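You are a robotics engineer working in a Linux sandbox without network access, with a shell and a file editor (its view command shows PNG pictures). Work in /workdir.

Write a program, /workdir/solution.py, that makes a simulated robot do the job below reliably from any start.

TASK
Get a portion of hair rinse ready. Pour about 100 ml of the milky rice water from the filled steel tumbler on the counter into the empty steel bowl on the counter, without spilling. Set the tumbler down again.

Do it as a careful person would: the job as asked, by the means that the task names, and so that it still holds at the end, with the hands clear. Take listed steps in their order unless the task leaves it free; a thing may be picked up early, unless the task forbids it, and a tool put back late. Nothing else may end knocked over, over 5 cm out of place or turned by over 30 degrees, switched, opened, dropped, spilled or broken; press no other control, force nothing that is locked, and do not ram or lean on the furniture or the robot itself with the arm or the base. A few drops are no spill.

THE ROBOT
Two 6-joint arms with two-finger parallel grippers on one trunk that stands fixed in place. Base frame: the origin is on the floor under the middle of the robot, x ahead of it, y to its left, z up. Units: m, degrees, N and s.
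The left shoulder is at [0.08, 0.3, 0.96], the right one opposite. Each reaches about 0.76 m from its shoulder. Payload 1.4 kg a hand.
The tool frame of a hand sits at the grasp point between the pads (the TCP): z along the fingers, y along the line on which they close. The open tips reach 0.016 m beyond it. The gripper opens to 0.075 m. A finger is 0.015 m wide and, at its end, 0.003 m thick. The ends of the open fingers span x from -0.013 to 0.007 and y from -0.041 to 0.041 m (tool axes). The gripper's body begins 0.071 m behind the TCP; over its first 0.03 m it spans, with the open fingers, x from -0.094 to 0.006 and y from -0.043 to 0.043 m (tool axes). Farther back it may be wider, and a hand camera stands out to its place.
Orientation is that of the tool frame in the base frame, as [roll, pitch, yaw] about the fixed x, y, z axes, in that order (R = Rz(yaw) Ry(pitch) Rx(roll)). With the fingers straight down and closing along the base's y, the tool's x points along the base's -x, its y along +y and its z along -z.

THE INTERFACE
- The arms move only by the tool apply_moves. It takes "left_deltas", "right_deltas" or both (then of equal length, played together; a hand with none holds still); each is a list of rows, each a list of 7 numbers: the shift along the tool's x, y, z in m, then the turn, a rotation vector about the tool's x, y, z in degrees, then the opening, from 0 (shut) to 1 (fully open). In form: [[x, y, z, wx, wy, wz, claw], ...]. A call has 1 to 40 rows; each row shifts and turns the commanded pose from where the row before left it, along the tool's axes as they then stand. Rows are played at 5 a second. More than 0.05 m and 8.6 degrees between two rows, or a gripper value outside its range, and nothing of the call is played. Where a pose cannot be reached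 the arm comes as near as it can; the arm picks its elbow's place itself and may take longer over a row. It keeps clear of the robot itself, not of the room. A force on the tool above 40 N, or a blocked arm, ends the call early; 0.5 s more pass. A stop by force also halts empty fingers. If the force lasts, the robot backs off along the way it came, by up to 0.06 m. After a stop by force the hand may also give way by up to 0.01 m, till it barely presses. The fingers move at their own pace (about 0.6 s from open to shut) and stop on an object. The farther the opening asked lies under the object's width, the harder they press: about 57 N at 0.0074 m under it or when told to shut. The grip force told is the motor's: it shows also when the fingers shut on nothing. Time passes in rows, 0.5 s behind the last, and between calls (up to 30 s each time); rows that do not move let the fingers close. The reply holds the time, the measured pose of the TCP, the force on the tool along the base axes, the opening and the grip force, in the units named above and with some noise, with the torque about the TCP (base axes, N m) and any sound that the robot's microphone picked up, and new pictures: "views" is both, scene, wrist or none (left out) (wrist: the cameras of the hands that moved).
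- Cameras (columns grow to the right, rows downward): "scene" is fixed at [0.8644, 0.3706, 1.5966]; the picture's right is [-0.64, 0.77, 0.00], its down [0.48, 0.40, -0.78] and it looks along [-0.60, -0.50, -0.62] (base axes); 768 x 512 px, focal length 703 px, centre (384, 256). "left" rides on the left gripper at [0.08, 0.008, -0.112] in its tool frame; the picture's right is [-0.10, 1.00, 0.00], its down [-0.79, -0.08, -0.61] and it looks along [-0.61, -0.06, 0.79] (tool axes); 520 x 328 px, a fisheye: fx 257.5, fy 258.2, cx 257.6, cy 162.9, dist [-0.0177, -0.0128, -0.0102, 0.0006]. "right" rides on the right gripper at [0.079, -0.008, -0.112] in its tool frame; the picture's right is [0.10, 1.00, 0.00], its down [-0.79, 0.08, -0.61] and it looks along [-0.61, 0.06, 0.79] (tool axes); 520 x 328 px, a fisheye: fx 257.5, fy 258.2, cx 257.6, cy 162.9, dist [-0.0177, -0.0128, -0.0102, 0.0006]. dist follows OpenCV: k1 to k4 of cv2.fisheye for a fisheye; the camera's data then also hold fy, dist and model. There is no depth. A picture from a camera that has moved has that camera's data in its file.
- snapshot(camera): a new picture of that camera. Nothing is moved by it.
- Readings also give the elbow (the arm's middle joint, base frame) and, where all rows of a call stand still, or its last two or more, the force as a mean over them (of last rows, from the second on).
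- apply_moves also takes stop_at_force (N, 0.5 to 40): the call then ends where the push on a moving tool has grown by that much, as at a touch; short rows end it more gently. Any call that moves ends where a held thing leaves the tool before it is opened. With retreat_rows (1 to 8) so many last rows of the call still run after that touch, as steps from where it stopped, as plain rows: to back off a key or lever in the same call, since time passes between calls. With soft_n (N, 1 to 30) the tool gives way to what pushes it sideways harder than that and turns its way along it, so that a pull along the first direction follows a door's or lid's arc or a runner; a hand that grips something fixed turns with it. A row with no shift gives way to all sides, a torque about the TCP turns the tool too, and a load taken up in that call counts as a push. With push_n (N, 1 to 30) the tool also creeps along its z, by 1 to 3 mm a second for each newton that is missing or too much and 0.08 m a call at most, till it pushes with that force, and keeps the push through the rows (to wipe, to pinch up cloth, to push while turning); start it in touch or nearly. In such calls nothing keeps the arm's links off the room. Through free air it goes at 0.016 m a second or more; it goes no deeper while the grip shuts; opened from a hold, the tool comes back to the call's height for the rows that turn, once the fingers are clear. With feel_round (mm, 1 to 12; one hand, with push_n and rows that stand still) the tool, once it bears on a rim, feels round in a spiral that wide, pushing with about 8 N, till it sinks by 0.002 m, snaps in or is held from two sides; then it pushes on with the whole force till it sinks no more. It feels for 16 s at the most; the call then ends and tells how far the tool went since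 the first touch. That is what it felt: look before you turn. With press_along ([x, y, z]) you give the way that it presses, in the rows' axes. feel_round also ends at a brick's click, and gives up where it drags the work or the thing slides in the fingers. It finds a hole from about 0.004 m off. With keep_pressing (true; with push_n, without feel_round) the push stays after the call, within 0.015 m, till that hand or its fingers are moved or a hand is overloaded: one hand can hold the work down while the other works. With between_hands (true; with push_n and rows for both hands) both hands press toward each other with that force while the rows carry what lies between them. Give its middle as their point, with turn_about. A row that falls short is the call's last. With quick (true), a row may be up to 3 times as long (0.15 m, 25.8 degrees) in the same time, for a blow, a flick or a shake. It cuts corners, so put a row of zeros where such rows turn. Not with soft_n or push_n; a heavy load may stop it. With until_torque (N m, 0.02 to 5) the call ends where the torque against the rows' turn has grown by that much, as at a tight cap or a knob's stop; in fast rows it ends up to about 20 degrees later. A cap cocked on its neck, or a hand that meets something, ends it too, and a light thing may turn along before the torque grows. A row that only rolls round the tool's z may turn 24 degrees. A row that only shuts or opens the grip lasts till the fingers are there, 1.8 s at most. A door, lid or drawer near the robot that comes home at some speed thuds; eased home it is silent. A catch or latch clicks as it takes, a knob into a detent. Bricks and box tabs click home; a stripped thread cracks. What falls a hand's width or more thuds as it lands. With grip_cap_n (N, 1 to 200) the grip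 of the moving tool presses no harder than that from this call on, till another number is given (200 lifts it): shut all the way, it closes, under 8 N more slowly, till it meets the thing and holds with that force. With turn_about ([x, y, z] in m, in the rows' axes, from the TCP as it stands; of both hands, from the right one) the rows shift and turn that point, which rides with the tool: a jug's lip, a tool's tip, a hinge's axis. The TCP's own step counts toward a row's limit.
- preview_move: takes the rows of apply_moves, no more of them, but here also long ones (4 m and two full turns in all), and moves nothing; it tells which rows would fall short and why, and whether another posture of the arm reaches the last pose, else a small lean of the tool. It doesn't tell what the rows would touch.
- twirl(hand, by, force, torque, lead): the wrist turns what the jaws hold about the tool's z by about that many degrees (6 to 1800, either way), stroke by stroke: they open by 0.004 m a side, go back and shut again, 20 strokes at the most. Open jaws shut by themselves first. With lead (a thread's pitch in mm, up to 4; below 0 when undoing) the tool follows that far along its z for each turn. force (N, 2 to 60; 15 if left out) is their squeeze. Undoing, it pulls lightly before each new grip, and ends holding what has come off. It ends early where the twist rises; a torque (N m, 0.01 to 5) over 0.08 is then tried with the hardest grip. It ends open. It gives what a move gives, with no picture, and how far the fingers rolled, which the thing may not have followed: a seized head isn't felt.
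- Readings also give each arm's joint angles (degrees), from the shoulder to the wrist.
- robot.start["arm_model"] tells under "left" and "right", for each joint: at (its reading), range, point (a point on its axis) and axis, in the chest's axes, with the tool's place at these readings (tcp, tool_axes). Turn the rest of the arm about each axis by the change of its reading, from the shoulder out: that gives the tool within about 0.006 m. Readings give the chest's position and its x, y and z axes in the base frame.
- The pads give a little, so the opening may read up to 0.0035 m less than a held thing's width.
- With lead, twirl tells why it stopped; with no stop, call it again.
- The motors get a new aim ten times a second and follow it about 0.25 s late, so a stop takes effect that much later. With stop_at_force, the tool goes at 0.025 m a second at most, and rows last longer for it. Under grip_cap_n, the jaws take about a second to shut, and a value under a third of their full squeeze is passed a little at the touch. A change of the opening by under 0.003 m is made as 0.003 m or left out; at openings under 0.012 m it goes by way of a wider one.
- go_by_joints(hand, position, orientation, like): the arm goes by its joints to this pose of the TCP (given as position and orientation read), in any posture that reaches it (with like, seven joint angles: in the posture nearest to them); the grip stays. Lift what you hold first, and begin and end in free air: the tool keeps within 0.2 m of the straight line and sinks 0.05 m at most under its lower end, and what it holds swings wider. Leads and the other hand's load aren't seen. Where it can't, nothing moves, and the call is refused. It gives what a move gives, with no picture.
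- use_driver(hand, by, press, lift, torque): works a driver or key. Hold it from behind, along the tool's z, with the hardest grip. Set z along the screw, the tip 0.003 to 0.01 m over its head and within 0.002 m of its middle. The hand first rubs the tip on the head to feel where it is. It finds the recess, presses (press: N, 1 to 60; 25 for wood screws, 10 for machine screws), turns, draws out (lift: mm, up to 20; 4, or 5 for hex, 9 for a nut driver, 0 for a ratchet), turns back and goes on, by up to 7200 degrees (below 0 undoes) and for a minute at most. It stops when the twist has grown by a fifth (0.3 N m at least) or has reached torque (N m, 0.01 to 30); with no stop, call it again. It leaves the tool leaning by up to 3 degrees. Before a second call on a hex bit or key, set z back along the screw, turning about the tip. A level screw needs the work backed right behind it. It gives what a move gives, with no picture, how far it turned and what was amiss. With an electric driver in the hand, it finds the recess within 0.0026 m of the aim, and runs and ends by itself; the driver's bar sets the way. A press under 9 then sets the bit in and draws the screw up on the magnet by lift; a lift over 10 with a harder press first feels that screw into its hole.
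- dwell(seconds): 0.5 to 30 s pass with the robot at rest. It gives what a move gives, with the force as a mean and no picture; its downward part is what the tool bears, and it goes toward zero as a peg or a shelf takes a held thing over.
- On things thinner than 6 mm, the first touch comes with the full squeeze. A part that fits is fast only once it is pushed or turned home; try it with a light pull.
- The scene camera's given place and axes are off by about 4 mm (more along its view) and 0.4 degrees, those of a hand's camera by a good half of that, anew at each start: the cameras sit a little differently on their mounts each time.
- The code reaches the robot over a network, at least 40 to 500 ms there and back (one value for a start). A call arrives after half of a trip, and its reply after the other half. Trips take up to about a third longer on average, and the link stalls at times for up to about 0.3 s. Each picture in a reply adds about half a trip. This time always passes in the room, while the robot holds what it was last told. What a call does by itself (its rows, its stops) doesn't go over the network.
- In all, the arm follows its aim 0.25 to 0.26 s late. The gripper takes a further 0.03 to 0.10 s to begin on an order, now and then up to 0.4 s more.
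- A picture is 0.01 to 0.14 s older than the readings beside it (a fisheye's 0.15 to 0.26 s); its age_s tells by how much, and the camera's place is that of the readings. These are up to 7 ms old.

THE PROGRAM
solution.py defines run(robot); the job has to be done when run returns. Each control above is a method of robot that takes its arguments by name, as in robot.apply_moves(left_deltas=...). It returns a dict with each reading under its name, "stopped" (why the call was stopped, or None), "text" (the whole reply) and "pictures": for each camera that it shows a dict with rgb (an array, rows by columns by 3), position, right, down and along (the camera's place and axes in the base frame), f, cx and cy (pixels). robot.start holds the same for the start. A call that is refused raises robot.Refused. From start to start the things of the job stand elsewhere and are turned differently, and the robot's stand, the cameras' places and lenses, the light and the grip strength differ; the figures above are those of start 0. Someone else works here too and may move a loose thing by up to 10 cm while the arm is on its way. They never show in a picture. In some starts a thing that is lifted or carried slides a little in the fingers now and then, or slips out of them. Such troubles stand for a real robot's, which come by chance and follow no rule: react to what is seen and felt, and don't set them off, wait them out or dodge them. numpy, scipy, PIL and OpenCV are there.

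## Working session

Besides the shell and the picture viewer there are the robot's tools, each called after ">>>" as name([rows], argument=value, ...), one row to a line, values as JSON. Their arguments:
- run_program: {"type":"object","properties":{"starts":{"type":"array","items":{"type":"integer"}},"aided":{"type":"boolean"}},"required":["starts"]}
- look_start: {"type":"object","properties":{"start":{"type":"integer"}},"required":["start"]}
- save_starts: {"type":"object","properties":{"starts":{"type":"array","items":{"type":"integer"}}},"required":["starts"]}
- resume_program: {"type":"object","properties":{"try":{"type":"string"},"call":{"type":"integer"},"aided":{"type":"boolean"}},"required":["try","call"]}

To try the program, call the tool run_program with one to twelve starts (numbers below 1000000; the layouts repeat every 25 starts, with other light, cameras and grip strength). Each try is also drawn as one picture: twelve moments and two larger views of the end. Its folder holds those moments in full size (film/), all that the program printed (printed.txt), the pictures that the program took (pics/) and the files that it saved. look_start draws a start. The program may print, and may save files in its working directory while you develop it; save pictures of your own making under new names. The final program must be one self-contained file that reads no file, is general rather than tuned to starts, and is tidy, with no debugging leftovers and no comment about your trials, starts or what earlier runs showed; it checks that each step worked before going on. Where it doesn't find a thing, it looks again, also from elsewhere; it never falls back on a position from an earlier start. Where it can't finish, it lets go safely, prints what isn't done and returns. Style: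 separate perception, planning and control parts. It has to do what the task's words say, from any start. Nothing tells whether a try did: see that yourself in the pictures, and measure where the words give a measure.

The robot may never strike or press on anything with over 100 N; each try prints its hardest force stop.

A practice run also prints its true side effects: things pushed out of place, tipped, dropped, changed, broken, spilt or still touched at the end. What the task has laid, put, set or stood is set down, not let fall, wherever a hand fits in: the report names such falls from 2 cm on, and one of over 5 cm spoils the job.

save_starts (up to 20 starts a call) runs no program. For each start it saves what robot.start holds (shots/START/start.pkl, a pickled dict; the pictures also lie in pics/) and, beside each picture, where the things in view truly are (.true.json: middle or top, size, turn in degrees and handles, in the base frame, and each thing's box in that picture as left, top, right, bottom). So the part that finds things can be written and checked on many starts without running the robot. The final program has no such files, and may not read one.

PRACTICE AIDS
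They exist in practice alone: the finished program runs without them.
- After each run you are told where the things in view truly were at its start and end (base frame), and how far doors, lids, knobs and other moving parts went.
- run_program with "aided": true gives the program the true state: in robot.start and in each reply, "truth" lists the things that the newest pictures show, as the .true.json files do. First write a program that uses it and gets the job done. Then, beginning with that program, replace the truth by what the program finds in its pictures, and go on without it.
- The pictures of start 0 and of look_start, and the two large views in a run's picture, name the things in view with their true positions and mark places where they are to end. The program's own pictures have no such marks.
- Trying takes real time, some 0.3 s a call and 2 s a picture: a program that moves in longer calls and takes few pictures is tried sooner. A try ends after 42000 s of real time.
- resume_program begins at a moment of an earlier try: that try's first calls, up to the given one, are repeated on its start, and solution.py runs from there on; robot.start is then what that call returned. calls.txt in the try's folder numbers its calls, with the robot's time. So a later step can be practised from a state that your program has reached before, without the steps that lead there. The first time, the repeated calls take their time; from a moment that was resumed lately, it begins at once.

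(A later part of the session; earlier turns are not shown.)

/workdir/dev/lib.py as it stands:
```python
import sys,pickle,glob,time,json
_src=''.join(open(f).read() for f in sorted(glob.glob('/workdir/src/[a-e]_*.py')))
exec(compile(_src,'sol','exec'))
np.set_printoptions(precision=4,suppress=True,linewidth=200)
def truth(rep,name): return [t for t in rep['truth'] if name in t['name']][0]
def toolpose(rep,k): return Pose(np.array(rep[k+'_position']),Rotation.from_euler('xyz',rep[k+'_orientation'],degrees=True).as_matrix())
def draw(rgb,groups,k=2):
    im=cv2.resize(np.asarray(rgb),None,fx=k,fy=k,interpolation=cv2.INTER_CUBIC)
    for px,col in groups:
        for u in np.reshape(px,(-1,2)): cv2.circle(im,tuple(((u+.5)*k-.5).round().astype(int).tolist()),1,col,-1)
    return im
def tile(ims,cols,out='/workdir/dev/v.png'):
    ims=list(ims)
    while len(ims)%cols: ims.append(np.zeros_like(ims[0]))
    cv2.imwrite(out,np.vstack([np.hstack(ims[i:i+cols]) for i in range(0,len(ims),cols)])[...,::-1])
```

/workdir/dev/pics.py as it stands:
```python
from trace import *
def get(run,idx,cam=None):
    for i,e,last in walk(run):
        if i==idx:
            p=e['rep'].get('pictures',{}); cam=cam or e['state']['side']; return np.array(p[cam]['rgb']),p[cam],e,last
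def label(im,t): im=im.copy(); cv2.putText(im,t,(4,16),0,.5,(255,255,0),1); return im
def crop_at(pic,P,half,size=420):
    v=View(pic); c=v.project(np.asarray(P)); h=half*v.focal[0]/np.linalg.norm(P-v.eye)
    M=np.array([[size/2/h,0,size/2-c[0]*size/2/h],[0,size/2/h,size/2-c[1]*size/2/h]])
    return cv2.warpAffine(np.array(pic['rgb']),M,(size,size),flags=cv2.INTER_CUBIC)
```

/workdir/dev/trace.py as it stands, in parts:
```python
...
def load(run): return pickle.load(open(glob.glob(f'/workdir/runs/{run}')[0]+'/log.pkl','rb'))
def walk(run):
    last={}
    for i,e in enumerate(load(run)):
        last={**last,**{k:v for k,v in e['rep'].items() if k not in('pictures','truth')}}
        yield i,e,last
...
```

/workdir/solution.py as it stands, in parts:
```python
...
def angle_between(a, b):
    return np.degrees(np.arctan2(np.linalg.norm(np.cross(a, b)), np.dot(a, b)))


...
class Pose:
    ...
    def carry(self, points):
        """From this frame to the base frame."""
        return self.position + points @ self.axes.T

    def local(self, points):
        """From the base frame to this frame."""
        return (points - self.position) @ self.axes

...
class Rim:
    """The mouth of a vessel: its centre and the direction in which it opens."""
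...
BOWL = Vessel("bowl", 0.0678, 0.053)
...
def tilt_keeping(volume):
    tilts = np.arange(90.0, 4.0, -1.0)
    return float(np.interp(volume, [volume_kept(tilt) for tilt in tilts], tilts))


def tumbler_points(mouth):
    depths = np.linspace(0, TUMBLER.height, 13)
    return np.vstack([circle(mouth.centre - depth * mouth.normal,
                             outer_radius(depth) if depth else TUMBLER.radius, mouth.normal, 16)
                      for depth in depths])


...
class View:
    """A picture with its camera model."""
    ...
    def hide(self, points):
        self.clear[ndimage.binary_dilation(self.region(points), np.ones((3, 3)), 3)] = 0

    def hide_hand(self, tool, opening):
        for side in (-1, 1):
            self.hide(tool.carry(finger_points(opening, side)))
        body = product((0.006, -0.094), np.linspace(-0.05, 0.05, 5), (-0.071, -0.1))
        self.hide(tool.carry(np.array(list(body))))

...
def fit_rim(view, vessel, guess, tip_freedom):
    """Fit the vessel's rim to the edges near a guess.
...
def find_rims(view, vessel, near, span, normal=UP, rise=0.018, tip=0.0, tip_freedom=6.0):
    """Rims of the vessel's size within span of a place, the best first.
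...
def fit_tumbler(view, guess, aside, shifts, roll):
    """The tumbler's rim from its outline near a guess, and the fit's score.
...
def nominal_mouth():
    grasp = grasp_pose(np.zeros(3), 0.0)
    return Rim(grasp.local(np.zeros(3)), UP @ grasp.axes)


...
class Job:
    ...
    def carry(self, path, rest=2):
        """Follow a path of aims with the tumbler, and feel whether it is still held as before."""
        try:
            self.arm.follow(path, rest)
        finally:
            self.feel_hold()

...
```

View /workdir/runs/017_start309/film.png

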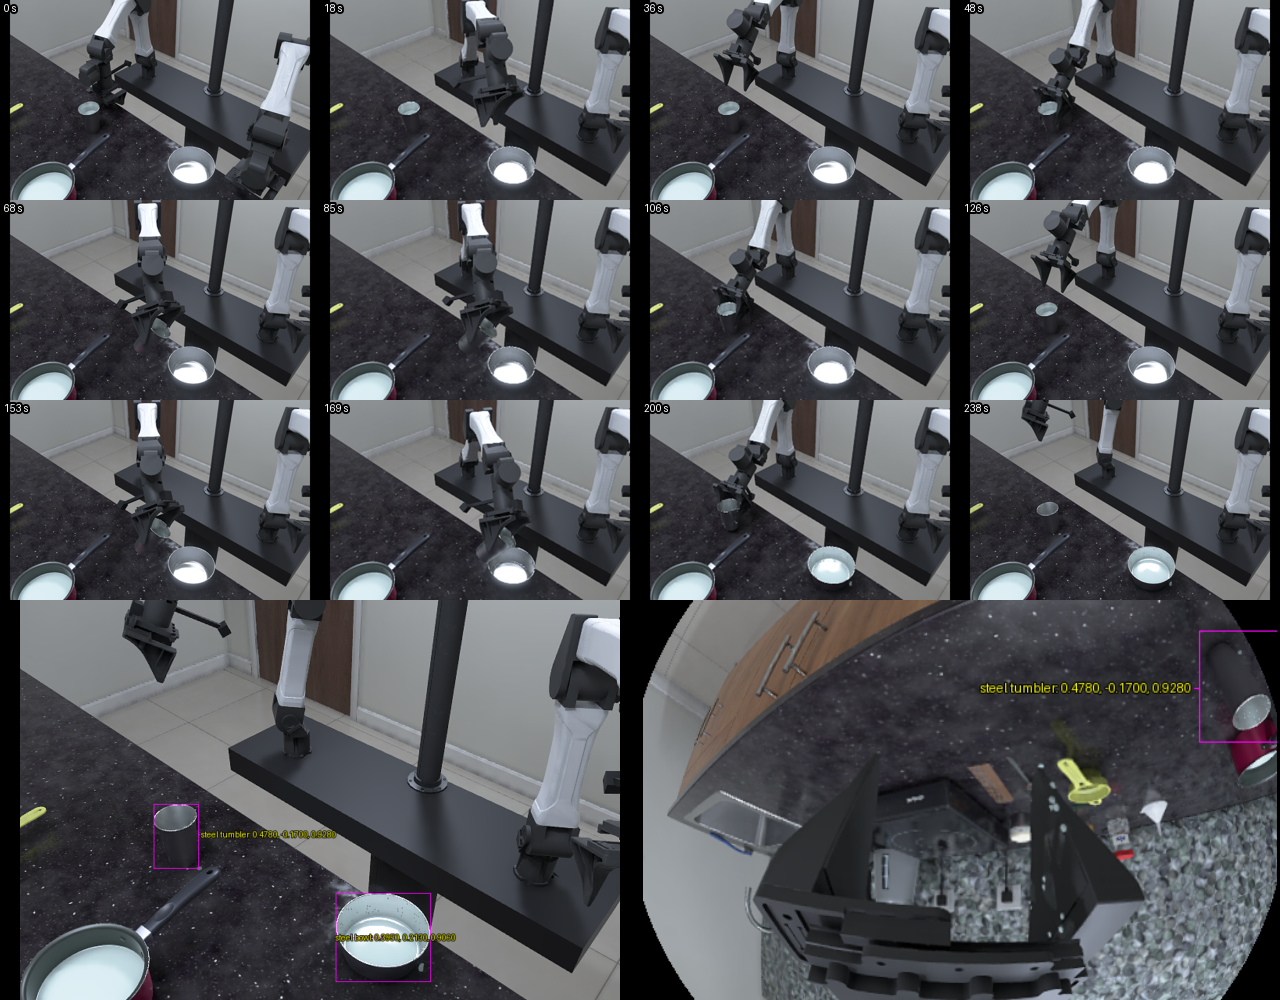

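```bash
cd /workdir; cat > dev/t_shift.py <<'E'
import sys,glob,json,os,pickle,numpy as np,cv2
sys.path.insert(0,'/workdir')
import solution as S
from PIL import Image
def pic(f):
    d=json.load(open(f[:-4]+'.json')); d['rgb']=np.array(Image.open(f).convert('RGB')); return d
CAM={'right':(np.array([0.079,-0.008,-0.112]),np.array([[0.10,1,0],[-0.79,0.08,-0.61],[-0.61,0.06,0.79]]).T),
     'left':(np.array([0.08,0.008,-0.112]),np.array([[-0.10,1,0],[-0.79,-0.08,-0.61],[-0.61,-0.06,0.79]]).T)}
def tool(v,side):
    p,a=CAM[side]; a=S.Rotation.from_matrix(a).as_matrix()
    ax=v.axes@a.T
    return S.Pose(v.eye-ax@p,ax)
if __name__=='__main__':
  for d in sorted(glob.glob('/workdir/runs/'+sys.argv[1])):
    print(d)
    for f in sorted(glob.glob(d+'/pics/*_right.png')+glob.glob(d+'/pics/*_left.png')):
        side=f[:-4].split('_')[-1]
        v=S.View(pic(f)); t=tool(v,side)
        m=S.nominal_mouth(); g=S.Rim(t.carry(m.centre),t.axes@m.normal)
        tilt=S.angle_between(g.normal,S.UP)
        if not (t.position[2]<1.05 and 15<tilt<60 and abs(t.axes[2,1])>0.2): continue
        v.hide_hand(t,0.061)
        r,sc=S.fit_tumbler(v,g,t.axes[:,1],(0.006,0.004,0.008),4.0)
        if sc<0.45: continue
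        n=r.normal@t.axes
        print('  ',os.path.basename(f),'tilt %.1f score %.2f'%(tilt,sc),'roll %.2f'%np.degrees(np.arcsin(n[1])),'along %.1f'%(1e3*(r.centre-g.centre)@g.normal),np.round(1e3*t.local(r.centre),1))
E
python3 dev/t_shift.py '017*'
python3 - <<'E'
import glob,cv2,numpy as np
fs=sorted(glob.glob('runs/017_start309/pics/*_right.png'))
print([f[-13:] for f in fs])
ims=[]
for f in fs[6:24]:
    im=cv2.imread(f); cv2.putText(im,f[-13:],(5,15),0,0.5,(0,255,0),1); ims.append(im)
while len(ims)%3: ims.append(ims[0]*0)
cv2.imwrite('dev/v.png',np.vstack([np.hstack(ims[i:i+3]) for i in range(0,len(ims),3)]))
E
```

```text
/workdir/runs/017_start300
   033_right.png tilt 28.8 score 0.79 roll 0.01 along 3.4 [-41.5   3.2 -22.9]
   036_right.png tilt 36.1 score 0.82 roll 0.33 along 3.7 [-41.3   3.7 -24. ]
   046_right.png tilt 27.7 score 0.80 roll 0.26 along 2.2 [-42.5   3.  -18.5]
/workdir/runs/017_start303
   034_right.png tilt 30.2 score 0.87 roll 1.56 along 0.6 [-39.8   0.9 -20.3]
   037_right.png tilt 37.2 score 0.83 roll 1.36 along 0.4 [-39.9   0.5 -19.7]
   048_right.png tilt 29.0 score 0.86 roll 1.13 along 1.4 [-39.2   0.8 -23. ]
/workdir/runs/017_start307
   145_left.png tilt 33.4 score 0.78 roll 1.32 along 2.4 [-40.    0.4 -23.7]
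   147_left.png tilt 43.8 score 0.78 roll 0.74 along 2.5 [-39.9  -0.2 -23.9]
   156_left.png tilt 35.3 score 0.83 roll -0.18 along 1.1 [-40.9  -1.  -19.2]
/workdir/runs/017_start309
   034_right.png tilt 31.0 score 0.83 roll -1.79 along 2.4 [-39.8  -1.1 -23.9]
   037_right.png tilt 32.8 score 0.83 roll -1.45 along 1.8 [-40.2  -0.8 -22.1]
   040_right.png tilt 32.9 score 0.80 roll -0.90 along 1.3 [-40.5  -0.2 -20.2]
   043_right.png tilt 32.9 score 0.83 roll -0.98 along 1.7 [-40.3  -0.2 -21.6]
   046_right.png tilt 32.4 score 0.81 roll -1.52 along 2.4 [-39.7  -0.7 -24.2]
   049_right.png tilt 39.3 score 0.83 roll -1.05 along 1.2 [-40.5  -0.4 -20. ]
   087_right.png tilt 31.0 score 0.81 roll -1.06 along 2.6 [-40.8  -0.8 -22.6]
   090_right.png tilt 32.8 score 0.80 roll -0.35 along 1.6 [-41.6  -0.3 -18.9]
   093_right.png tilt 32.9 score 0.79 roll 1.17 along 2.7 [-40.4   2.3 -23.5]
   095_right.png tilt 37.3 score 0.82 roll -0.44 along 1.4 [-41.6  -0.5 -18.6]
   106_right.png tilt 30.3 score 0.78 roll -0.28 along 1.3 [-41.9  -0.2 -17.6]
/workdir/runs/017_start311
   109_left.png tilt 29.8 score 0.81 roll -1.06 along 3.7 [-42.   -3.  -22.7]
   111_left.png tilt 37.8 score 0.84 roll -0.96 along 3.7 [-42.   -2.9 -22.7]
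   121_left.png tilt 29.8 score 0.81 roll -1.13 along 3.7 [-42.   -3.2 -22.6]
/workdir/runs/017_start314
   034_left.png tilt 23.5 score 0.77 roll 0.29 along 0.9 [-41.2   0.  -18.2]
   037_left.png tilt 36.0 score 0.76 roll 1.54 along 3.0 [-41.2   0.1 -22.7]
   048_left.png tilt 27.9 score 0.73 roll 1.53 along 3.2 [-41.4   0.  -22.7]
/workdir/runs/017_start318
   034_right.png tilt 28.3 score 0.85 roll -0.57 along 1.3 [-39.3   1.  -22.7]
   037_right.png tilt 37.5 score 0.76 roll -0.77 along 1.4 [-39.3   0.7 -22.7]
   049_right.png tilt 28.8 score 0.82 roll -0.65 along 1.3 [-39.3   0.9 -22.5]
/workdir/runs/017_start319
   035_right.png tilt 33.5 score 0.81 roll 1.27 along -0.1 [-39.7   2.2 -18.8]
   038_right.png tilt 40.8 score 0.78 roll 1.89 along -0.5 [-39.9   2.8 -17.6]
   048_right.png tilt 32.7 score 0.80 roll 0.97 along 0.2 [-39.6   1.8 -19.7]
/workdir/runs/017_start321
   034_left.png tilt 28.2 score 0.84 roll -1.11 along 3.3 [-40.5  -1.6 -24.7]
   037_left.png tilt 36.9 score 0.83 roll -1.53 along 3.0 [-40.7  -2.  -23.5]
   048_left.png tilt 27.3 score 0.82 roll -1.86 along 2.2 [-41.4  -2.1 -20.5]
/workdir/runs/017_start322
   070_left.png tilt 30.9 score 0.80 roll -0.74 along 2.0 [-41.1   0.  -20.6]
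   073_left.png tilt 38.9 score 0.74 roll -0.23 along 2.1 [-41.    0.7 -21.1]
   083_left.png tilt 31.1 score 0.77 roll -0.40 along 2.0 [-41.1   0.4 -20.9]
/workdir/runs/017_start323
   035_right.png tilt 32.3 score 0.76 roll 0.02 along 1.9 [-39.3  -3.4 -23.8]
   038_right.png tilt 41.1 score 0.79 roll 0.05 along 1.8 [-39.3  -3.4 -23.5]
   048_right.png tilt 32.4 score 0.77 roll 0.08 along 1.8 [-39.4  -3.3 -23.5]
/workdir/runs/017_start324
   037_right.png tilt 35.7 score 0.78 roll 0.63 along 2.7 [-44.    2.8 -16.7]
   040_right.png tilt 40.2 score 0.78 roll 0.28 along 2.5 [-44.1   2.2 -16.2]
   050_right.png tilt 31.6 score 0.78 roll 0.74 along 5.4 [-46.8   3.3 -17.3]
['000_right.png', '009_right.png', '012_right.png', '014_right.png', '017_right.png', '019_right.png', '022_right.png', '034_right.png', '037_right.png', '040_right.png', '043_right.png', '046_right.png', '049_right.png', '068_right.png', '070_right.png', '073_right.png', '076_right.png', '087_right.png', '090_right.png', '093_right.png', '095_right.png', '106_right.png', '121_right.png', '124_right.png', '126_right.png']
```

View /workdir/dev/v.png

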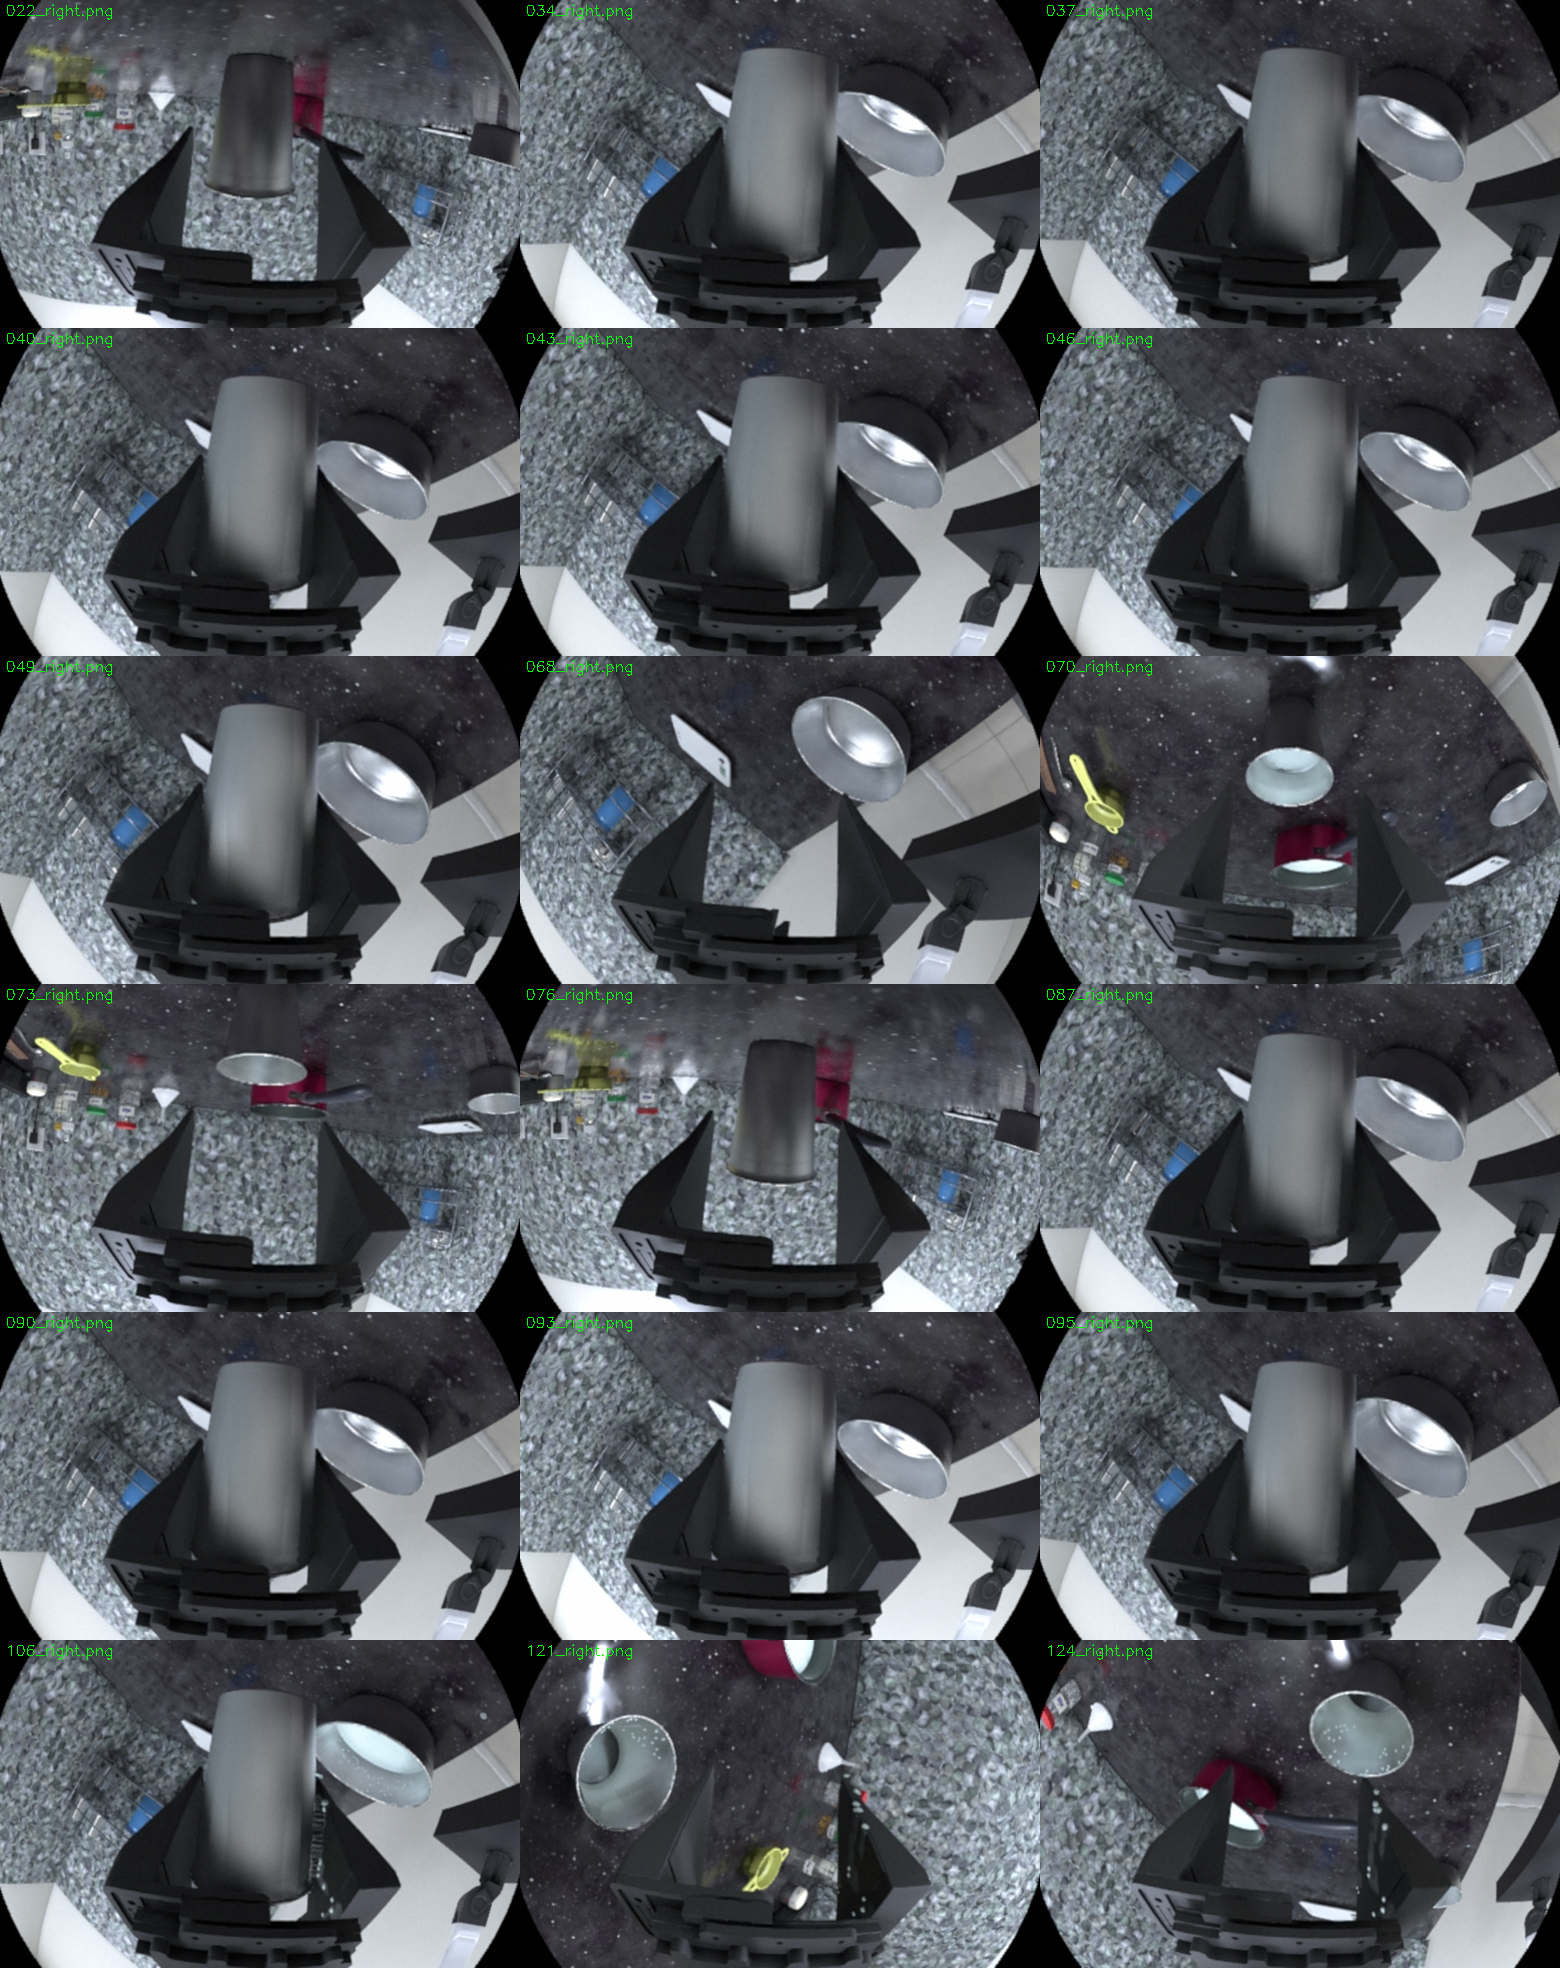

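```bash
cd /workdir; cat dev/t_lean2.py; cat dev/build.py; cat dev/wrap.py; python3 - <<'E'
import solution as S
for v in (131,45,40,35,31,25,20,15,10): print(v, round(S.tilt_keeping(v),1))
E
cat > dev/t_309.py <<'E'
import sys; sys.path.insert(0,'/workdir/dev')
from t_shift import *
import re
def truth(d):
    s=int(d.split('start')[-1])
    return BOWLS[s]
BOWLS={318:(.458,-.027),319:(.466,.041),321:(.443,.279),323:(.516,.152),300:(.431,.015),303:(.418,.097),307:(.571,.171),309:(.395,.213),311:(.585,.18),314:(.68,.133),322:(.572,.127),324:(.503,.044)}
def held_views(d):
    for f in sorted(glob.glob(d+'/pics/*_right.png')+glob.glob(d+'/pics/*_left.png')):
        side=f[:-4].split('_')[-1]
        v=S.View(pic(f)); t=tool(v,side)
        m=S.nominal_mouth(); g=S.Rim(t.carry(m.centre),t.axes@m.normal)
        tilt=S.angle_between(g.normal,S.UP)
        if not (t.position[2]<1.05 and 15<tilt<60 and abs(t.axes[2,1])>0.2): continue
        v.hide_hand(t,0.061); v.hide(S.tumbler_points(g))
        yield f,v,t,g,tilt
if __name__=='__main__':
  for d in sorted(glob.glob('/workdir/runs/'+sys.argv[1])):
    print(d)
    for f,v,t,g,tilt in held_views(d):
        near=np.r_[truth(d),S.BOWL.top+0.004]
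        rims=S.find_rims(v,S.BOWL,near,0.04,tip=6.0)
        s=''
        if rims:
            r=rims[0]; r2,ins,on=S.fit_rim(v,S.BOWL,r,6.0)
            s='true-read %.1f  sight %.2f on %.2f ratio %.2f'%(S.angle_between(g.normal,r.normal)-tilt,ins.mean(),on.mean(),on.sum()/ins.sum())
        print('  ',os.path.basename(f),'tilt %.1f'%tilt,s)
E
python3 dev/t_309.py '017*'
```

```text
from pics import *
import os
def rv(R): return Rotation.from_matrix(R).as_rotvec(degrees=True)
for d in sorted(sum((glob.glob('/workdir/runs/'+a) for a in sys.argv[1:]),[])):
    run=os.path.basename(d); L=list(walk(run)); 
    held=[float(x.split()[3]) for x in open(d+'/printed.txt') if x.startswith('The tumbler holds')]
    for n,(i,e,l) in enumerate(L[:-1]):
        st=e.get('state'); nx=L[n+1][1].get('state')
        if not st or not nx: continue
        k=st['side']
        if e['tag']=='take/grip': g=rv(st['lean']); m0=nx['mouth']; w0=l[k+'_width']
        if e['tag']=='pour' and nx['stop_tilt'] is not None and st['stop_tilt'] is not None and nx['stop_tilt']>st['stop_tilt']+3:
            P=toolpose(l,k); N=st['lean']@P.axes@st['mouth'][1]; on=unit(N*[1,1,0]); ax=np.cross(UP,on)
            after=[x['state']['held'] for _,x,_ in L[n:] if x.get('state') and x['state']['stop_tilt'] is None][0]
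            err=tilt_keeping(after)+CLING_ANGLE-nx['stop_tilt']
            rolled=rv(align(m0[1],st['mouth'][1]))
            print(f"{run} {k[0]} stop {nx['stop_tilt']:.1f} left {after:.0f} err {err:+.1f} | lean grasp {g[:2].round(1)} pour {rv(st['lean'])[:2].round(1)} dlean along {(rv(st['lean'])-g)@ax:+.1f} | mouth change {rolled.round(1)} along {(st['lean']@P.axes@rolled)@ax:+.1f} w {w0*1000:.1f}>{l[k+'_width']*1000:.1f}")
import sys,glob
src=''.join(open(f).read() for f in sorted(glob.glob('/workdir/src/[a-e]_*.py')))
mode=sys.argv[1] if len(sys.argv)>1 else 'final'
if mode!='final':
    extra={'dev':'{}','pics':"{'pour':'both','take':'wrist','take/grip':'wrist','put_down':'wrist','put_down/grip':'wrist'}",'pour':"{'pour':'both'}"}[mode]
    src+=open('/workdir/dev/wrap.py').read().replace('%EXTRA%',extra)
    if len(sys.argv)>2: src+=open(sys.argv[2]).read()
open('/workdir/solution.py','w').write(src)


# ---- development logging (not part of the final program) ----
import pickle as _pickle, sys as _sys, traceback as _tb
_LOG=[]
_EXTRA=%EXTRA%
class _Proxy:
    def __init__(s,r): s._r=r; s.start=r.start; s.Refused=r.Refused; s.job=None; _LOG.append(dict(kind='start',tag='start',rep=dict(r.start)))
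    def _tag(s):
        f=_sys._getframe(2); n=[]
        while f:
            if f.f_code.co_name in('bowl_has_moved','display','lower_onto_counter','use','make_safe','scan_scene','seek','inspect','gauge','take','see_bowl','approach_bowl','pour','put_down','back_away','grip'): n.append(f.f_code.co_name)
            f=f.f_back
        return '/'.join(n[::-1])
    def _state(s):
        j=s.job
        if j is None or j.arm is None: return {}
        a=j.arm; h=j.hold
        return dict(side=a.side,lean=a.lean.copy(),aim=(a.aim.position,a.aim.axes),places={k.name:v.copy() for k,v in j.places.items()},mouth=None if h is None else (h.mouth.centre,h.mouth.normal),held=j.held,poured=j.poured,stop_tilt=j.stop_tilt,extra=j.extra_tilt)
    def apply_moves(s,**kw):
        tag=s._tag(); st=s._state()
        if _EXTRA and (tag in _EXTRA): kw=dict(kw,views=_EXTRA[tag])
        rep=s._r.apply_moves(**kw); _LOG.append(dict(kind='move',tag=tag,kw=kw,rep=dict(rep),state=st)); return rep
    def snapshot(s,**kw):
        tag=s._tag(); st=s._state(); rep=s._r.snapshot(**kw); _LOG.append(dict(kind='snap',tag=tag,kw=kw,rep=dict(rep),state=st)); return rep
_run=run; _init=Job.__init__
def _init2(self,robot):
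    _init(self,robot); robot.job=self
Job.__init__=_init2
def run(robot):
    p=_Proxy(robot)
    try: _run(p)
    except Exception: _tb.print_exc(file=_sys.stdout)
    finally:
        _LOG.append(dict(kind='end',tag='end',rep={},state=p._state())); _pickle.dump(_LOG,open('log.pkl','wb'))
131 45.8
45 67.0
40 68.2
35 69.5
31 70.6
25 72.3
20 73.8
15 75.5
10 77.3
/workdir/runs/017_start300
   033_right.png tilt 28.8 true-read 2.0  sight 0.81 on 0.76 ratio 0.94
   036_right.png tilt 36.1 true-read 2.7  sight 0.62 on 0.57 ratio 0.92
   046_right.png tilt 27.7 true-read 2.2  sight 0.79 on 0.72 ratio 0.92
   066_right.png tilt 45.9 true-read 0.4  sight 0.47 on 0.37 ratio 0.79
/workdir/runs/017_start303
   009_right.png tilt 35.7 true-read 0.2  sight 0.62 on 0.62 ratio 1.00
   034_right.png tilt 30.2 true-read 0.3  sight 0.81 on 0.80 ratio 0.99
   037_right.png tilt 37.2 true-read 0.0  sight 0.61 on 0.61 ratio 1.00
   048_right.png tilt 29.0 true-read 0.3  sight 0.82 on 0.82 ratio 1.00
   069_right.png tilt 49.8 
/workdir/runs/017_start307
   145_left.png tilt 33.4 true-read -2.9  sight 0.82 on 0.82 ratio 1.00
   147_left.png tilt 43.8 true-read -3.6  sight 0.57 on 0.57 ratio 1.00
   156_left.png tilt 35.3 true-read -3.0  sight 0.84 on 0.82 ratio 0.97
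/workdir/runs/017_start309
   034_right.png tilt 31.0 
   037_right.png tilt 32.8 
   040_right.png tilt 32.9 
   043_right.png tilt 32.9 
   046_right.png tilt 32.4 true-read 2.4  sight 0.91 on 0.58 ratio 0.64
   049_right.png tilt 39.3 
   087_right.png tilt 31.0 
   090_right.png tilt 32.8 
   093_right.png tilt 32.9 true-read 2.5  sight 0.74 on 0.44 ratio 0.60
   095_right.png tilt 37.3 true-read 2.2  sight 0.60 on 0.34 ratio 0.57
   106_right.png tilt 30.3 true-read 2.6  sight 0.85 on 0.55 ratio 0.65
   124_right.png tilt 45.1 
/workdir/runs/017_start311
   109_left.png tilt 29.8 true-read -0.2  sight 0.83 on 0.82 ratio 0.98
   111_left.png tilt 37.8 true-read -0.4  sight 0.63 on 0.62 ratio 0.99
   121_left.png tilt 29.8 true-read -0.0  sight 0.80 on 0.80 ratio 1.00
/workdir/runs/017_start314
   034_left.png tilt 23.5 true-read 3.9  sight 0.88 on 0.88 ratio 0.99
   037_left.png tilt 36.0 true-read 3.8  sight 1.00 on 0.96 ratio 0.96
   048_left.png tilt 27.9 true-read 3.5  sight 1.00 on 1.00 ratio 1.00
/workdir/runs/017_start318
   034_right.png tilt 28.3 true-read 1.7  sight 0.85 on 0.83 ratio 0.98
   037_right.png tilt 37.5 true-read 1.1  sight 0.57 on 0.54 ratio 0.94
   049_right.png tilt 28.8 true-read 1.7  sight 0.82 on 0.80 ratio 0.98
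/workdir/runs/017_start319
   035_right.png tilt 33.5 true-read -2.8  sight 0.86 on 0.80 ratio 0.93
   038_right.png tilt 40.8 true-read -3.3  sight 0.60 on 0.60 ratio 1.00
   048_right.png tilt 32.7 true-read -2.6  sight 0.83 on 0.78 ratio 0.94
/workdir/runs/017_start321
   034_left.png tilt 28.2 true-read 2.4  sight 0.78 on 0.78 ratio 1.00
   037_left.png tilt 36.9 true-read 2.3  sight 0.58 on 0.58 ratio 1.00
   048_left.png tilt 27.3 true-read 2.5  sight 0.82 on 0.82 ratio 1.00
/workdir/runs/017_start322
   070_left.png tilt 30.9 true-read -1.3  sight 0.86 on 0.86 ratio 1.00
   073_left.png tilt 38.9 true-read -1.8  sight 0.64 on 0.63 ratio 0.99
   083_left.png tilt 31.1 true-read -1.5  sight 0.82 on 0.82 ratio 1.00
/workdir/runs/017_start323
   012_right.png tilt 36.1 true-read -0.7  sight 1.00 on 0.98 ratio 0.98
   035_right.png tilt 32.3 true-read -2.8  sight 0.93 on 0.90 ratio 0.97
   038_right.png tilt 41.1 true-read -2.7  sight 0.93 on 0.95 ratio 1.02
   048_right.png tilt 32.4 true-read -2.5  sight 1.00 on 0.99 ratio 0.99
/workdir/runs/017_start324
   037_right.png tilt 35.7 true-read -0.4  sight 0.62 on 0.62 ratio 1.00
   040_right.png tilt 40.2 true-read -0.2  sight 0.58 on 0.57 ratio 0.99
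   050_right.png tilt 31.6 true-read -0.2  sight 0.82 on 0.78 ratio 0.96
   071_right.png tilt 48.6 true-read 1.0  sight 0.83 on 0.83 ratio 1.00
```

```bash
cd /workdir; cp solution.py dev/final_017.py; python3 dev/build.py pour; echo built
```

```text
built
```

>>> run_program(starts=[324,307,311])

```text
start 324: the program ran to its end; ended at 138 s after 59 calls; force stops 0; side effects: none; picture: runs/018_start324/film.png
truly, at the start (base frame, m): steel tumbler middle [0.473, -0.349, 0.928], turned -160.0 degrees; steel bowl middle [0.503, 0.044, 0.906], turned 11.0 degrees; right pot cupboard door middle [0.354, 0.251, 0.475], turned to 0.0 degrees (shut 0.0, open 94.0); left store cupboard door middle [0.354, -0.661, 0.475], turned to 0.0 degrees (shut 0.0, open 94.0); kitchen scale tare button middle [0.606, 0.557, 0.899], slid to -0.0 (shut 0.0, open 0.002); comb middle [0.7, -0.595, 0.882], turned -4.0 degrees; teaspoon middle [0.68, -0.525, 0.887], turned 7.0 degrees
truly, at the end (base frame, m): steel tumbler middle [0.49, -0.348, 0.928], turned -146.0 degrees; steel bowl middle [0.503, 0.044, 0.906], turned 11.0 degrees; kitchen scale tare button middle [0.606, 0.557, 0.899], slid to -0.0 (shut 0.0, open 0.002)
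truly, parts that move: right pot cupboard door turns from 0 (shut) to 94 (open) degrees: 0 at the start, 0 to 0 on the way, 0 at the end; left store cupboard door turns from 0 (shut) to 94 (open) degrees: 0 at the start, 0 to 0 on the way, 0 at the end; kitchen scale tare button slides from 0 (shut) to 2 (open) mm: -0 at the start, -0 to -0 on the way, -0 at the end; top drawer unit drawer slides from 0 (shut) to 475 (open) mm: 0 at the start, 0 to 0 on the way, 0 at the end; spray button slides from 0 (shut) to 6 (open) mm: -0 at the start, -0 to -0 on the way, -0 at the end; second drawer unit drawer slides from 0 (shut) to 475 (open) mm: 0 at the start, 0 to 0 on the way, 0 at the end
The tumbler holds 131 ml.
The tumbler holds 22 ml.
Done: about 109 ml are in the bowl, and the tumbler stands on the counter.

start 307: the program ran to its end; ended at 232 s after 87 calls; force stops 0; side effects: none; picture: runs/018_start307/film.png
truly, at the start (base frame, m): steel tumbler middle [0.518, -0.184, 0.928], turned -175.0 degrees; steel bowl middle [0.571, 0.171, 0.906], turned -42.0 degrees; top drawer unit drawer middle [0.702, -0.375, 0.755], slid to 0.0 (shut 0.0, open 0.475); second drawer unit drawer middle [0.702, -0.375, 0.605], slid to 0.0 (shut 0.0, open 0.475)
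truly, at the end (base frame, m): steel tumbler middle [0.535, -0.131, 0.928], turned -170.0 degrees; steel bowl middle [0.571, 0.171, 0.906], turned -42.0 degrees
truly, parts that move: top drawer unit drawer slides from 0 (shut) to 475 (open) mm: 0 at the start, 0 to 0 on the way, 0 at the end; second drawer unit drawer slides from 0 (shut) to 475 (open) mm: 0 at the start, 0 to 0 on the way, 0 at the end; kitchen scale tare button slides from 0 (shut) to 2 (open) mm: -0 at the start, -0 to -0 on the way, -0 at the end
The tumbler holds 123 ml.
The tumbler holds 25 ml.
Done: about 99 ml are in the bowl, and the tumbler stands on the counter.

start 311: the program ran to its end; ended at 298 s after 122 calls; force stops 0; side effects: none; picture: runs/018_start311/film.png
truly, at the start (base frame, m): steel tumbler middle [0.586, -0.221, 0.928], turned 6.0 degrees; steel bowl middle [0.585, 0.18, 0.906], turned 5.0 degrees; top drawer unit drawer middle [0.752, -0.225, 0.755], slid to 0.0 (shut 0.0, open 0.475); right pot cupboard door middle [0.554, 0.251, 0.475], turned to 0.0 degrees (shut 0.0, open 94.0)
truly, at the end (base frame, m): steel tumbler middle [0.583, -0.059, 0.928], turned 11.0 degrees; steel bowl middle [0.585, 0.18, 0.906], turned 5.0 degrees
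truly, parts that move: top drawer unit drawer slides from 0 (shut) to 475 (open) mm: 0 at the start, 0 to 0 on the way, 0 at the end; right pot cupboard door turns from 0 (shut) to 94 (open) degrees: 0 at the start, 0 to 0 on the way, 0 at the end; second drawer unit drawer slides from 0 (shut) to 475 (open) mm: 0 at the start, 0 to 0 on the way, 0 at the end; kitchen scale tare button slides from 0 (shut) to 2 (open) mm: -0 at the start, -0 to -0 on the way, -0 at the end
The tumbler holds 127 ml.
A step failed: the tumbler has shifted in the fingers.
The tumbler holds 28 ml.
Done: about 99 ml are in the bowl, and the tumbler stands on the counter.
```

```bash
cd /workdir/dev; cat trace.py | head -40; python3 t_lean2.py '015*' '016*' '018*'; python3 - <<'E'
from pics import *
for run in ('018_start324','018_start311'):
    print(run)
    for i,e,l in walk(run):
        st=e.get('state')
        if not st or st['mouth'] is None or e['kind']!='move': continue
        k=st['side']
        if 'lower' in e['tag']: continue
        print(i,e['tag'],k[0],'t %.1f w %.1f F %.0f'%(l['time_s'],l[k+'_width']*1e3,l[k+'_grip_force']),np.round(l[k+'_position'],3),np.round(st['mouth'][0]*1e3,1))
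E
```

```text
from lib import *
def load(run): return pickle.load(open(glob.glob(f'/workdir/runs/{run}')[0]+'/log.pkl','rb'))
def walk(run):
    last={}
    for i,e in enumerate(load(run)):
        last={**last,**{k:v for k,v in e['rep'].items() if k not in('pictures','truth')}}
        yield i,e,last
def tr(rep,name):
    t=[t for t in rep.get('truth',[]) if t['name']=='steel '+name]
    return t[0] if t else None
if __name__=='__main__':
    lo,hi=(int(sys.argv[2]),int(sys.argv[3])) if len(sys.argv)>2 else (0,999)
    for i,e,last in walk(sys.argv[1]):
        st=e.get('state')
        if not st or not lo<=i<=hi or e['kind']=='end': continue
        k=st['side']; P=toolpose(last,k); P=Pose(P.position,st['lean']@P.axes)
        o=f"{i} {last['time_s']:.0f}s {e['tag']} {k[0]} {(P.position*1000).round().astype(int)} w{last[k+'_width']*1000:.1f} Fz{last[k+'_force'][2]:.0f}"
        t=tr(e['rep'],'tumbler')
        if st['mouth'] is not None:
            n=P.axes@st['mouth'][1]; mid=P.carry(st['mouth'][0])-n*.0475; o+=f' tilt {angle_between(n,UP):.1f}'
            if t: o+=f" true {t['tilt']} dpos {((np.array(t['centre'])-mid)*1000).round().astype(int)}"
        elif t: o+=f" T {t['centre']} {t['tilt']}"
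        b=tr(e['rep'],'bowl')
        if b and 'bowl' in st['places']: o+=f" dB {((np.r_[b['centre'][:2],.933]-st['places']['bowl'])*1000).round().astype(int)}"
        if e['rep'].get('stopped'): o+=' STOP '+e['rep']['stopped']
        for key in e['rep']:
            if 'sound' in key or 'heard' in key: o+=f" {key}={e['rep'][key]}"
        print(o)
015_start100 r stop 72.3 left 32 err -0.7 | lean grasp [-1.4  3.1] pour [-2.5  2.5] dlean along +1.3 | mouth change [-0.4  0.   0.8] along -0.8 w 63.6>63.6
015_start103 r stop 74.2 left 27 err -1.2 | lean grasp [-0.2  0.1] pour [-0.2 -0.3] dlean along +0.2 | mouth change [-0.1 -0.   0.3] along -0.3 w 63.8>63.8
015_start107 l stop 73.7 left 28 err -1.0 | lean grasp [-2.7 -0.7] pour [-2.1 -3.3] dlean along -0.1 | mouth change [-0.2  0.   0.3] along +0.3 w 63.3>63.3
015_start109 r stop 70.9 left 50 err -3.7 | lean grasp [-2.4  1.8] pour [-3.4 -0.4] dlean along +2.4 | mouth change [-0.5  0.6  1. ] along -0.6 w 63.8>63.1
015_start109 r stop 72.7 left 23 err +1.4 | lean grasp [-2.4  1.9] pour [-3.8  1.9] dlean along +1.0 | mouth change [-0.7  0.   1.4] along -1.4 w 63.8>63.8
015_start111 l stop 74.1 left 22 err +0.5 | lean grasp [1.3 1.2] pour [0.  0.9] dlean along -1.3 | mouth change [ 0.  -0.  -0.1] along -0.1 w 64.4>64.4
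015_start114 l stop 74.3 left 16 err +2.3 | lean grasp [7.7 0.5] pour [5.3 3.6] dlean along -3.2 | mouth change [ 0.8  1.2 -1.5] along -1.3 w 64.3>63.0
015_start117 r stop 72.8 left 27 err +0.1 | lean grasp [-2.3  5.1] pour [-4.3  3.2] dlean along +2.7 | mouth change [-0.4  0.   0.7] along -0.8 w 63.9>63.9
015_start120 r stop 71.2 left 36 err -0.7 | lean grasp [ 1.2 -1.7] pour [ 1.6 -1.7] dlean along -0.4 | mouth change [ 0.5 -0.  -1. ] along +1.0 w 63.6>63.6
015_start122 l stop 71.6 left 31 err +0.2 | lean grasp [-1.1 -1.9] pour [-0.6 -3.5] dlean along +0.1 | mouth change [-0.8  0.   1.5] along +1.5 w 65.1>65.1
015_start124 r stop 71.6 left 30 err +0.6 | lean grasp [0.7 5.8] pour [-0.6  5. ] dlean along +1.5 | mouth change [ 0.3  0.  -0.5] along +0.5 w 65.0>65.0
016_start201 l stop 73.6 left 27 err -0.6 | lean grasp [-0.9 -3.8] pour [ 0.6 -4. ] dlean along +1.4 | mouth change [-0.1  0.   0.2] along +0.2 w 63.3>63.3
016_start202 l stop 71.8 left 31 err +0.2 | lean grasp [3.6 1. ] pour [3.1 1.5] dlean along -0.4 | mouth change [-0.9  0.   1.6] along +1.6 w 63.3>63.3
016_start204 r stop 73.0 left 25 err +0.5 | lean grasp [-1.6 -0.4] pour [-1.8 -1.5] dlean along +0.9 | mouth change [-0.5  0.   1. ] along -1.1 w 64.3>64.3
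016_start205 r stop 71.7 left 37 err -1.3 | lean grasp [ 0.6 -1.4] pour [ 0.6 -1.5] dlean along +0.0 | mouth change [-0.2 -0.   0.4] along -0.4 w 64.4>64.2
016_start206 l stop 71.0 left 35 err -0.1 | lean grasp [0.5 1.9] pour [-0.2  1.5] dlean along -0.7 | mouth change [ 0.  0. -0.] along -0.0 w 64.2>64.0
016_start208 r stop 70.8 left 31 err +1.0 | lean grasp [0.7 5.8] pour [0.4 5.4] dlean along +0.5 | mouth change [-1.3 -0.   2.4] along -2.6 w 63.6>63.6
016_start209 r stop 72.7 left 23 err +1.4 | lean grasp [-2.6  2. ] pour [-3.1  0.6] dlean along +1.4 | mouth change [-0.6 -0.   1.1] along -1.1 w 63.8>63.8
016_start210 r stop 73.5 left 32 err -2.0 | lean grasp [ 1.4 -2.7] pour [ 1.7 -2.4] dlean along -0.5 | mouth change [ 0.1 -0.  -0.1] along +0.2 w 64.6>64.6
016_start212 l stop 72.4 left 27 err +0.6 | lean grasp [5.5 2.8] pour [3.4 4.1] dlean along -2.0 | mouth change [ 0.6  0.  -1.1] along -1.1 w 63.4>63.1
016_start213 l stop 75.3 left 22 err -0.7 | lean grasp [ 3.  -0.6] pour [ 3.9 -0.2] dlean along +0.9 | mouth change [ 0.1 -0.  -0.2] along -0.2 w 64.5>64.5
016_start215 l stop 73.5 left 26 err -0.3 | lean grasp [1.7 1.2] pour [1.  1.2] dlean along -0.7 | mouth change [ 0.3 -0.  -0.5] along -0.5 w 63.4>63.2
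016_start216 r stop 73.2 left 28 err -0.5 | lean grasp [1.3 0.2] pour [1.2 0. ] dlean along +0.2 | mouth change [-0.4 -0.   0.7] along -0.7 w 64.6>64.3
018_start307 l stop 73.8 left 25 err -0.1 | lean grasp [-2.5 -0.8] pour [-2.3 -2.4] dlean along -0.3 | mouth change [ 0.3 -0.  -0.5] along -0.5 w 63.4>63.4
018_start311 l stop 73.0 left 28 err -0.1 | lean grasp [0.6 0.9] pour [0.  0.7] dlean along -0.6 | mouth change [-0.4 -0.   0.8] along +0.8 w 63.6>63.6
018_start324 r stop 72.3 left 22 err +2.3 | lean grasp [5.3 4.1] pour [1.8 4.6] dlean along +3.4 | mouth change [ 0.1 -0.  -0.3] along +0.3 w 64.0>64.0
018_start324
25 take r t 53.0 w 64.0 F 54 [ 0.474 -0.346  0.963] [-39.5   0.  -21. ]
26 pour/approach_bowl r t 59.7 w 64.0 F 54 [ 0.491 -0.046  1.031] [-39.5   0.  -21. ]
27 pour/approach_bowl r t 62.7 w 64.0 F 53 [ 0.492 -0.053  1.033] [-39.5   0.  -21. ]
29 pour/approach_bowl r t 65.6 w 64.0 F 54 [ 0.494 -0.041  1.034] [-39.5  -0.5 -21. ]
31 pour r t 69.1 w 64.0 F 53 [0.501 0.006 1.022] [-39.5   0.2 -21. ]
32 pour r t 70.6 w 64.0 F 53 [0.502 0.019 1.022] [-39.5   0.2 -21. ]
33 pour r t 76.1 w 64.0 F 53 [0.508 0.    1.011] [-39.5   0.2 -21. ]
34 pour r t 79.3 w 64.0 F 54 [ 0.505 -0.005  1.003] [-39.5   0.2 -21. ]
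35 pour r t 81.0 w 64.0 F 53 [ 0.505 -0.005  1.003] [-39.5   0.2 -21. ]
36 pour r t 86.0 w 64.0 F 54 [0.501 0.022 1.029] [-39.5   0.2 -21. ]
37 pour r t 89.3 w 64.0 F 53 [ 0.49  -0.065  1.041] [-39.5   0.2 -21. ]
39 put_down r t 96.7 w 64.0 F 53 [ 0.47  -0.346  0.972] [-39.5  -0.5 -21. ]
40 put_down r t 97.9 w 64.0 F 54 [ 0.471 -0.347  0.974] [-39.5  -0.5 -21. ]
41 put_down r t 99.3 w 64.0 F 53 [ 0.475 -0.347  0.97 ] [-39.5  -0.5 -21. ]
018_start311
25 take r t 64.3 w 63.6 F 52 [ 0.582 -0.219  0.951] [-39.1   0.  -21.1]
26 put_down r t 68.7 w 63.6 F 52 [ 0.579 -0.063  0.981] [-39.1   0.  -21.1]
27 put_down r t 70.1 w 63.6 F 52 [ 0.579 -0.059  0.974] [-39.1   0.  -21.1]
28 put_down r t 71.8 w 63.6 F 52 [ 0.579 -0.058  0.962] [-39.1   0.  -21.1]
52 take l t 121.2 w 63.9 F 52 [ 0.588 -0.064  0.935] [-39.1  -0.  -21.4]
53 pour/approach_bowl l t 128.5 w 63.9 F 52 [0.531 0.259 1.02 ] [-39.1  -0.  -21.4]
54 pour/approach_bowl l t 132.0 w 63.9 F 52 [0.519 0.282 1.029] [-39.1  -0.  -21.4]
56 make_safe/put_down l t 140.5 w 63.9 F 52 [ 0.581 -0.05   1.002] [0. 0. 0.]
57 make_safe/put_down l t 141.8 w 63.9 F 52 [ 0.578 -0.059  1.003] [0. 0. 0.]
58 make_safe/put_down l t 143.5 w 63.9 F 52 [ 0.578 -0.06   0.988] [0. 0. 0.]
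88 take l t 195.1 w 63.6 F 52 [ 0.582 -0.065  0.938] [-37.3   0.  -19.9]
89 pour/approach_bowl l t 202.2 w 63.6 F 52 [0.53  0.264 1.021] [-37.3   0.  -19.9]
90 pour/approach_bowl l t 205.7 w 63.6 F 52 [0.52  0.285 1.03 ] [-37.3   0.  -19.9]
92 pour/approach_bowl l t 209.2 w 63.6 F 52 [0.541 0.262 1.016] [-37.3  -0.5 -19.9]
94 pour l t 212.8 w 63.6 F 52 [0.567 0.223 1.01 ] [-37.3  -0.7 -19.9]
95 pour l t 214.5 w 63.6 F 52 [0.573 0.212 1.004] [-37.3  -0.7 -19.9]
96 pour l t 220.2 w 63.6 F 52 [0.57  0.232 0.99 ] [-37.3  -0.7 -19.9]
97 pour l t 223.6 w 63.6 F 52 [0.567 0.233 0.989] [-37.3  -0.7 -19.9]
98 pour l t 225.4 w 63.6 F 52 [0.567 0.233 0.989] [-37.3  -0.7 -19.9]
99 pour l t 230.6 w 63.6 F 52 [0.572 0.211 1.015] [-37.3  -0.7 -19.9]
100 pour l t 234.1 w 63.6 F 51 [0.525 0.281 1.023] [-37.3  -0.7 -19.9]
102 put_down l t 243.6 w 63.6 F 51 [ 0.578 -0.054  0.962] [-37.3  -0.2 -19.9]
103 put_down l t 244.9 w 63.6 F 51 [ 0.577 -0.058  0.964] [-37.3  -0.2 -19.9]
104 put_down l t 246.6 w 63.6 F 52 [ 0.578 -0.06   0.949] [-37.3  -0.2 -19.9]
```

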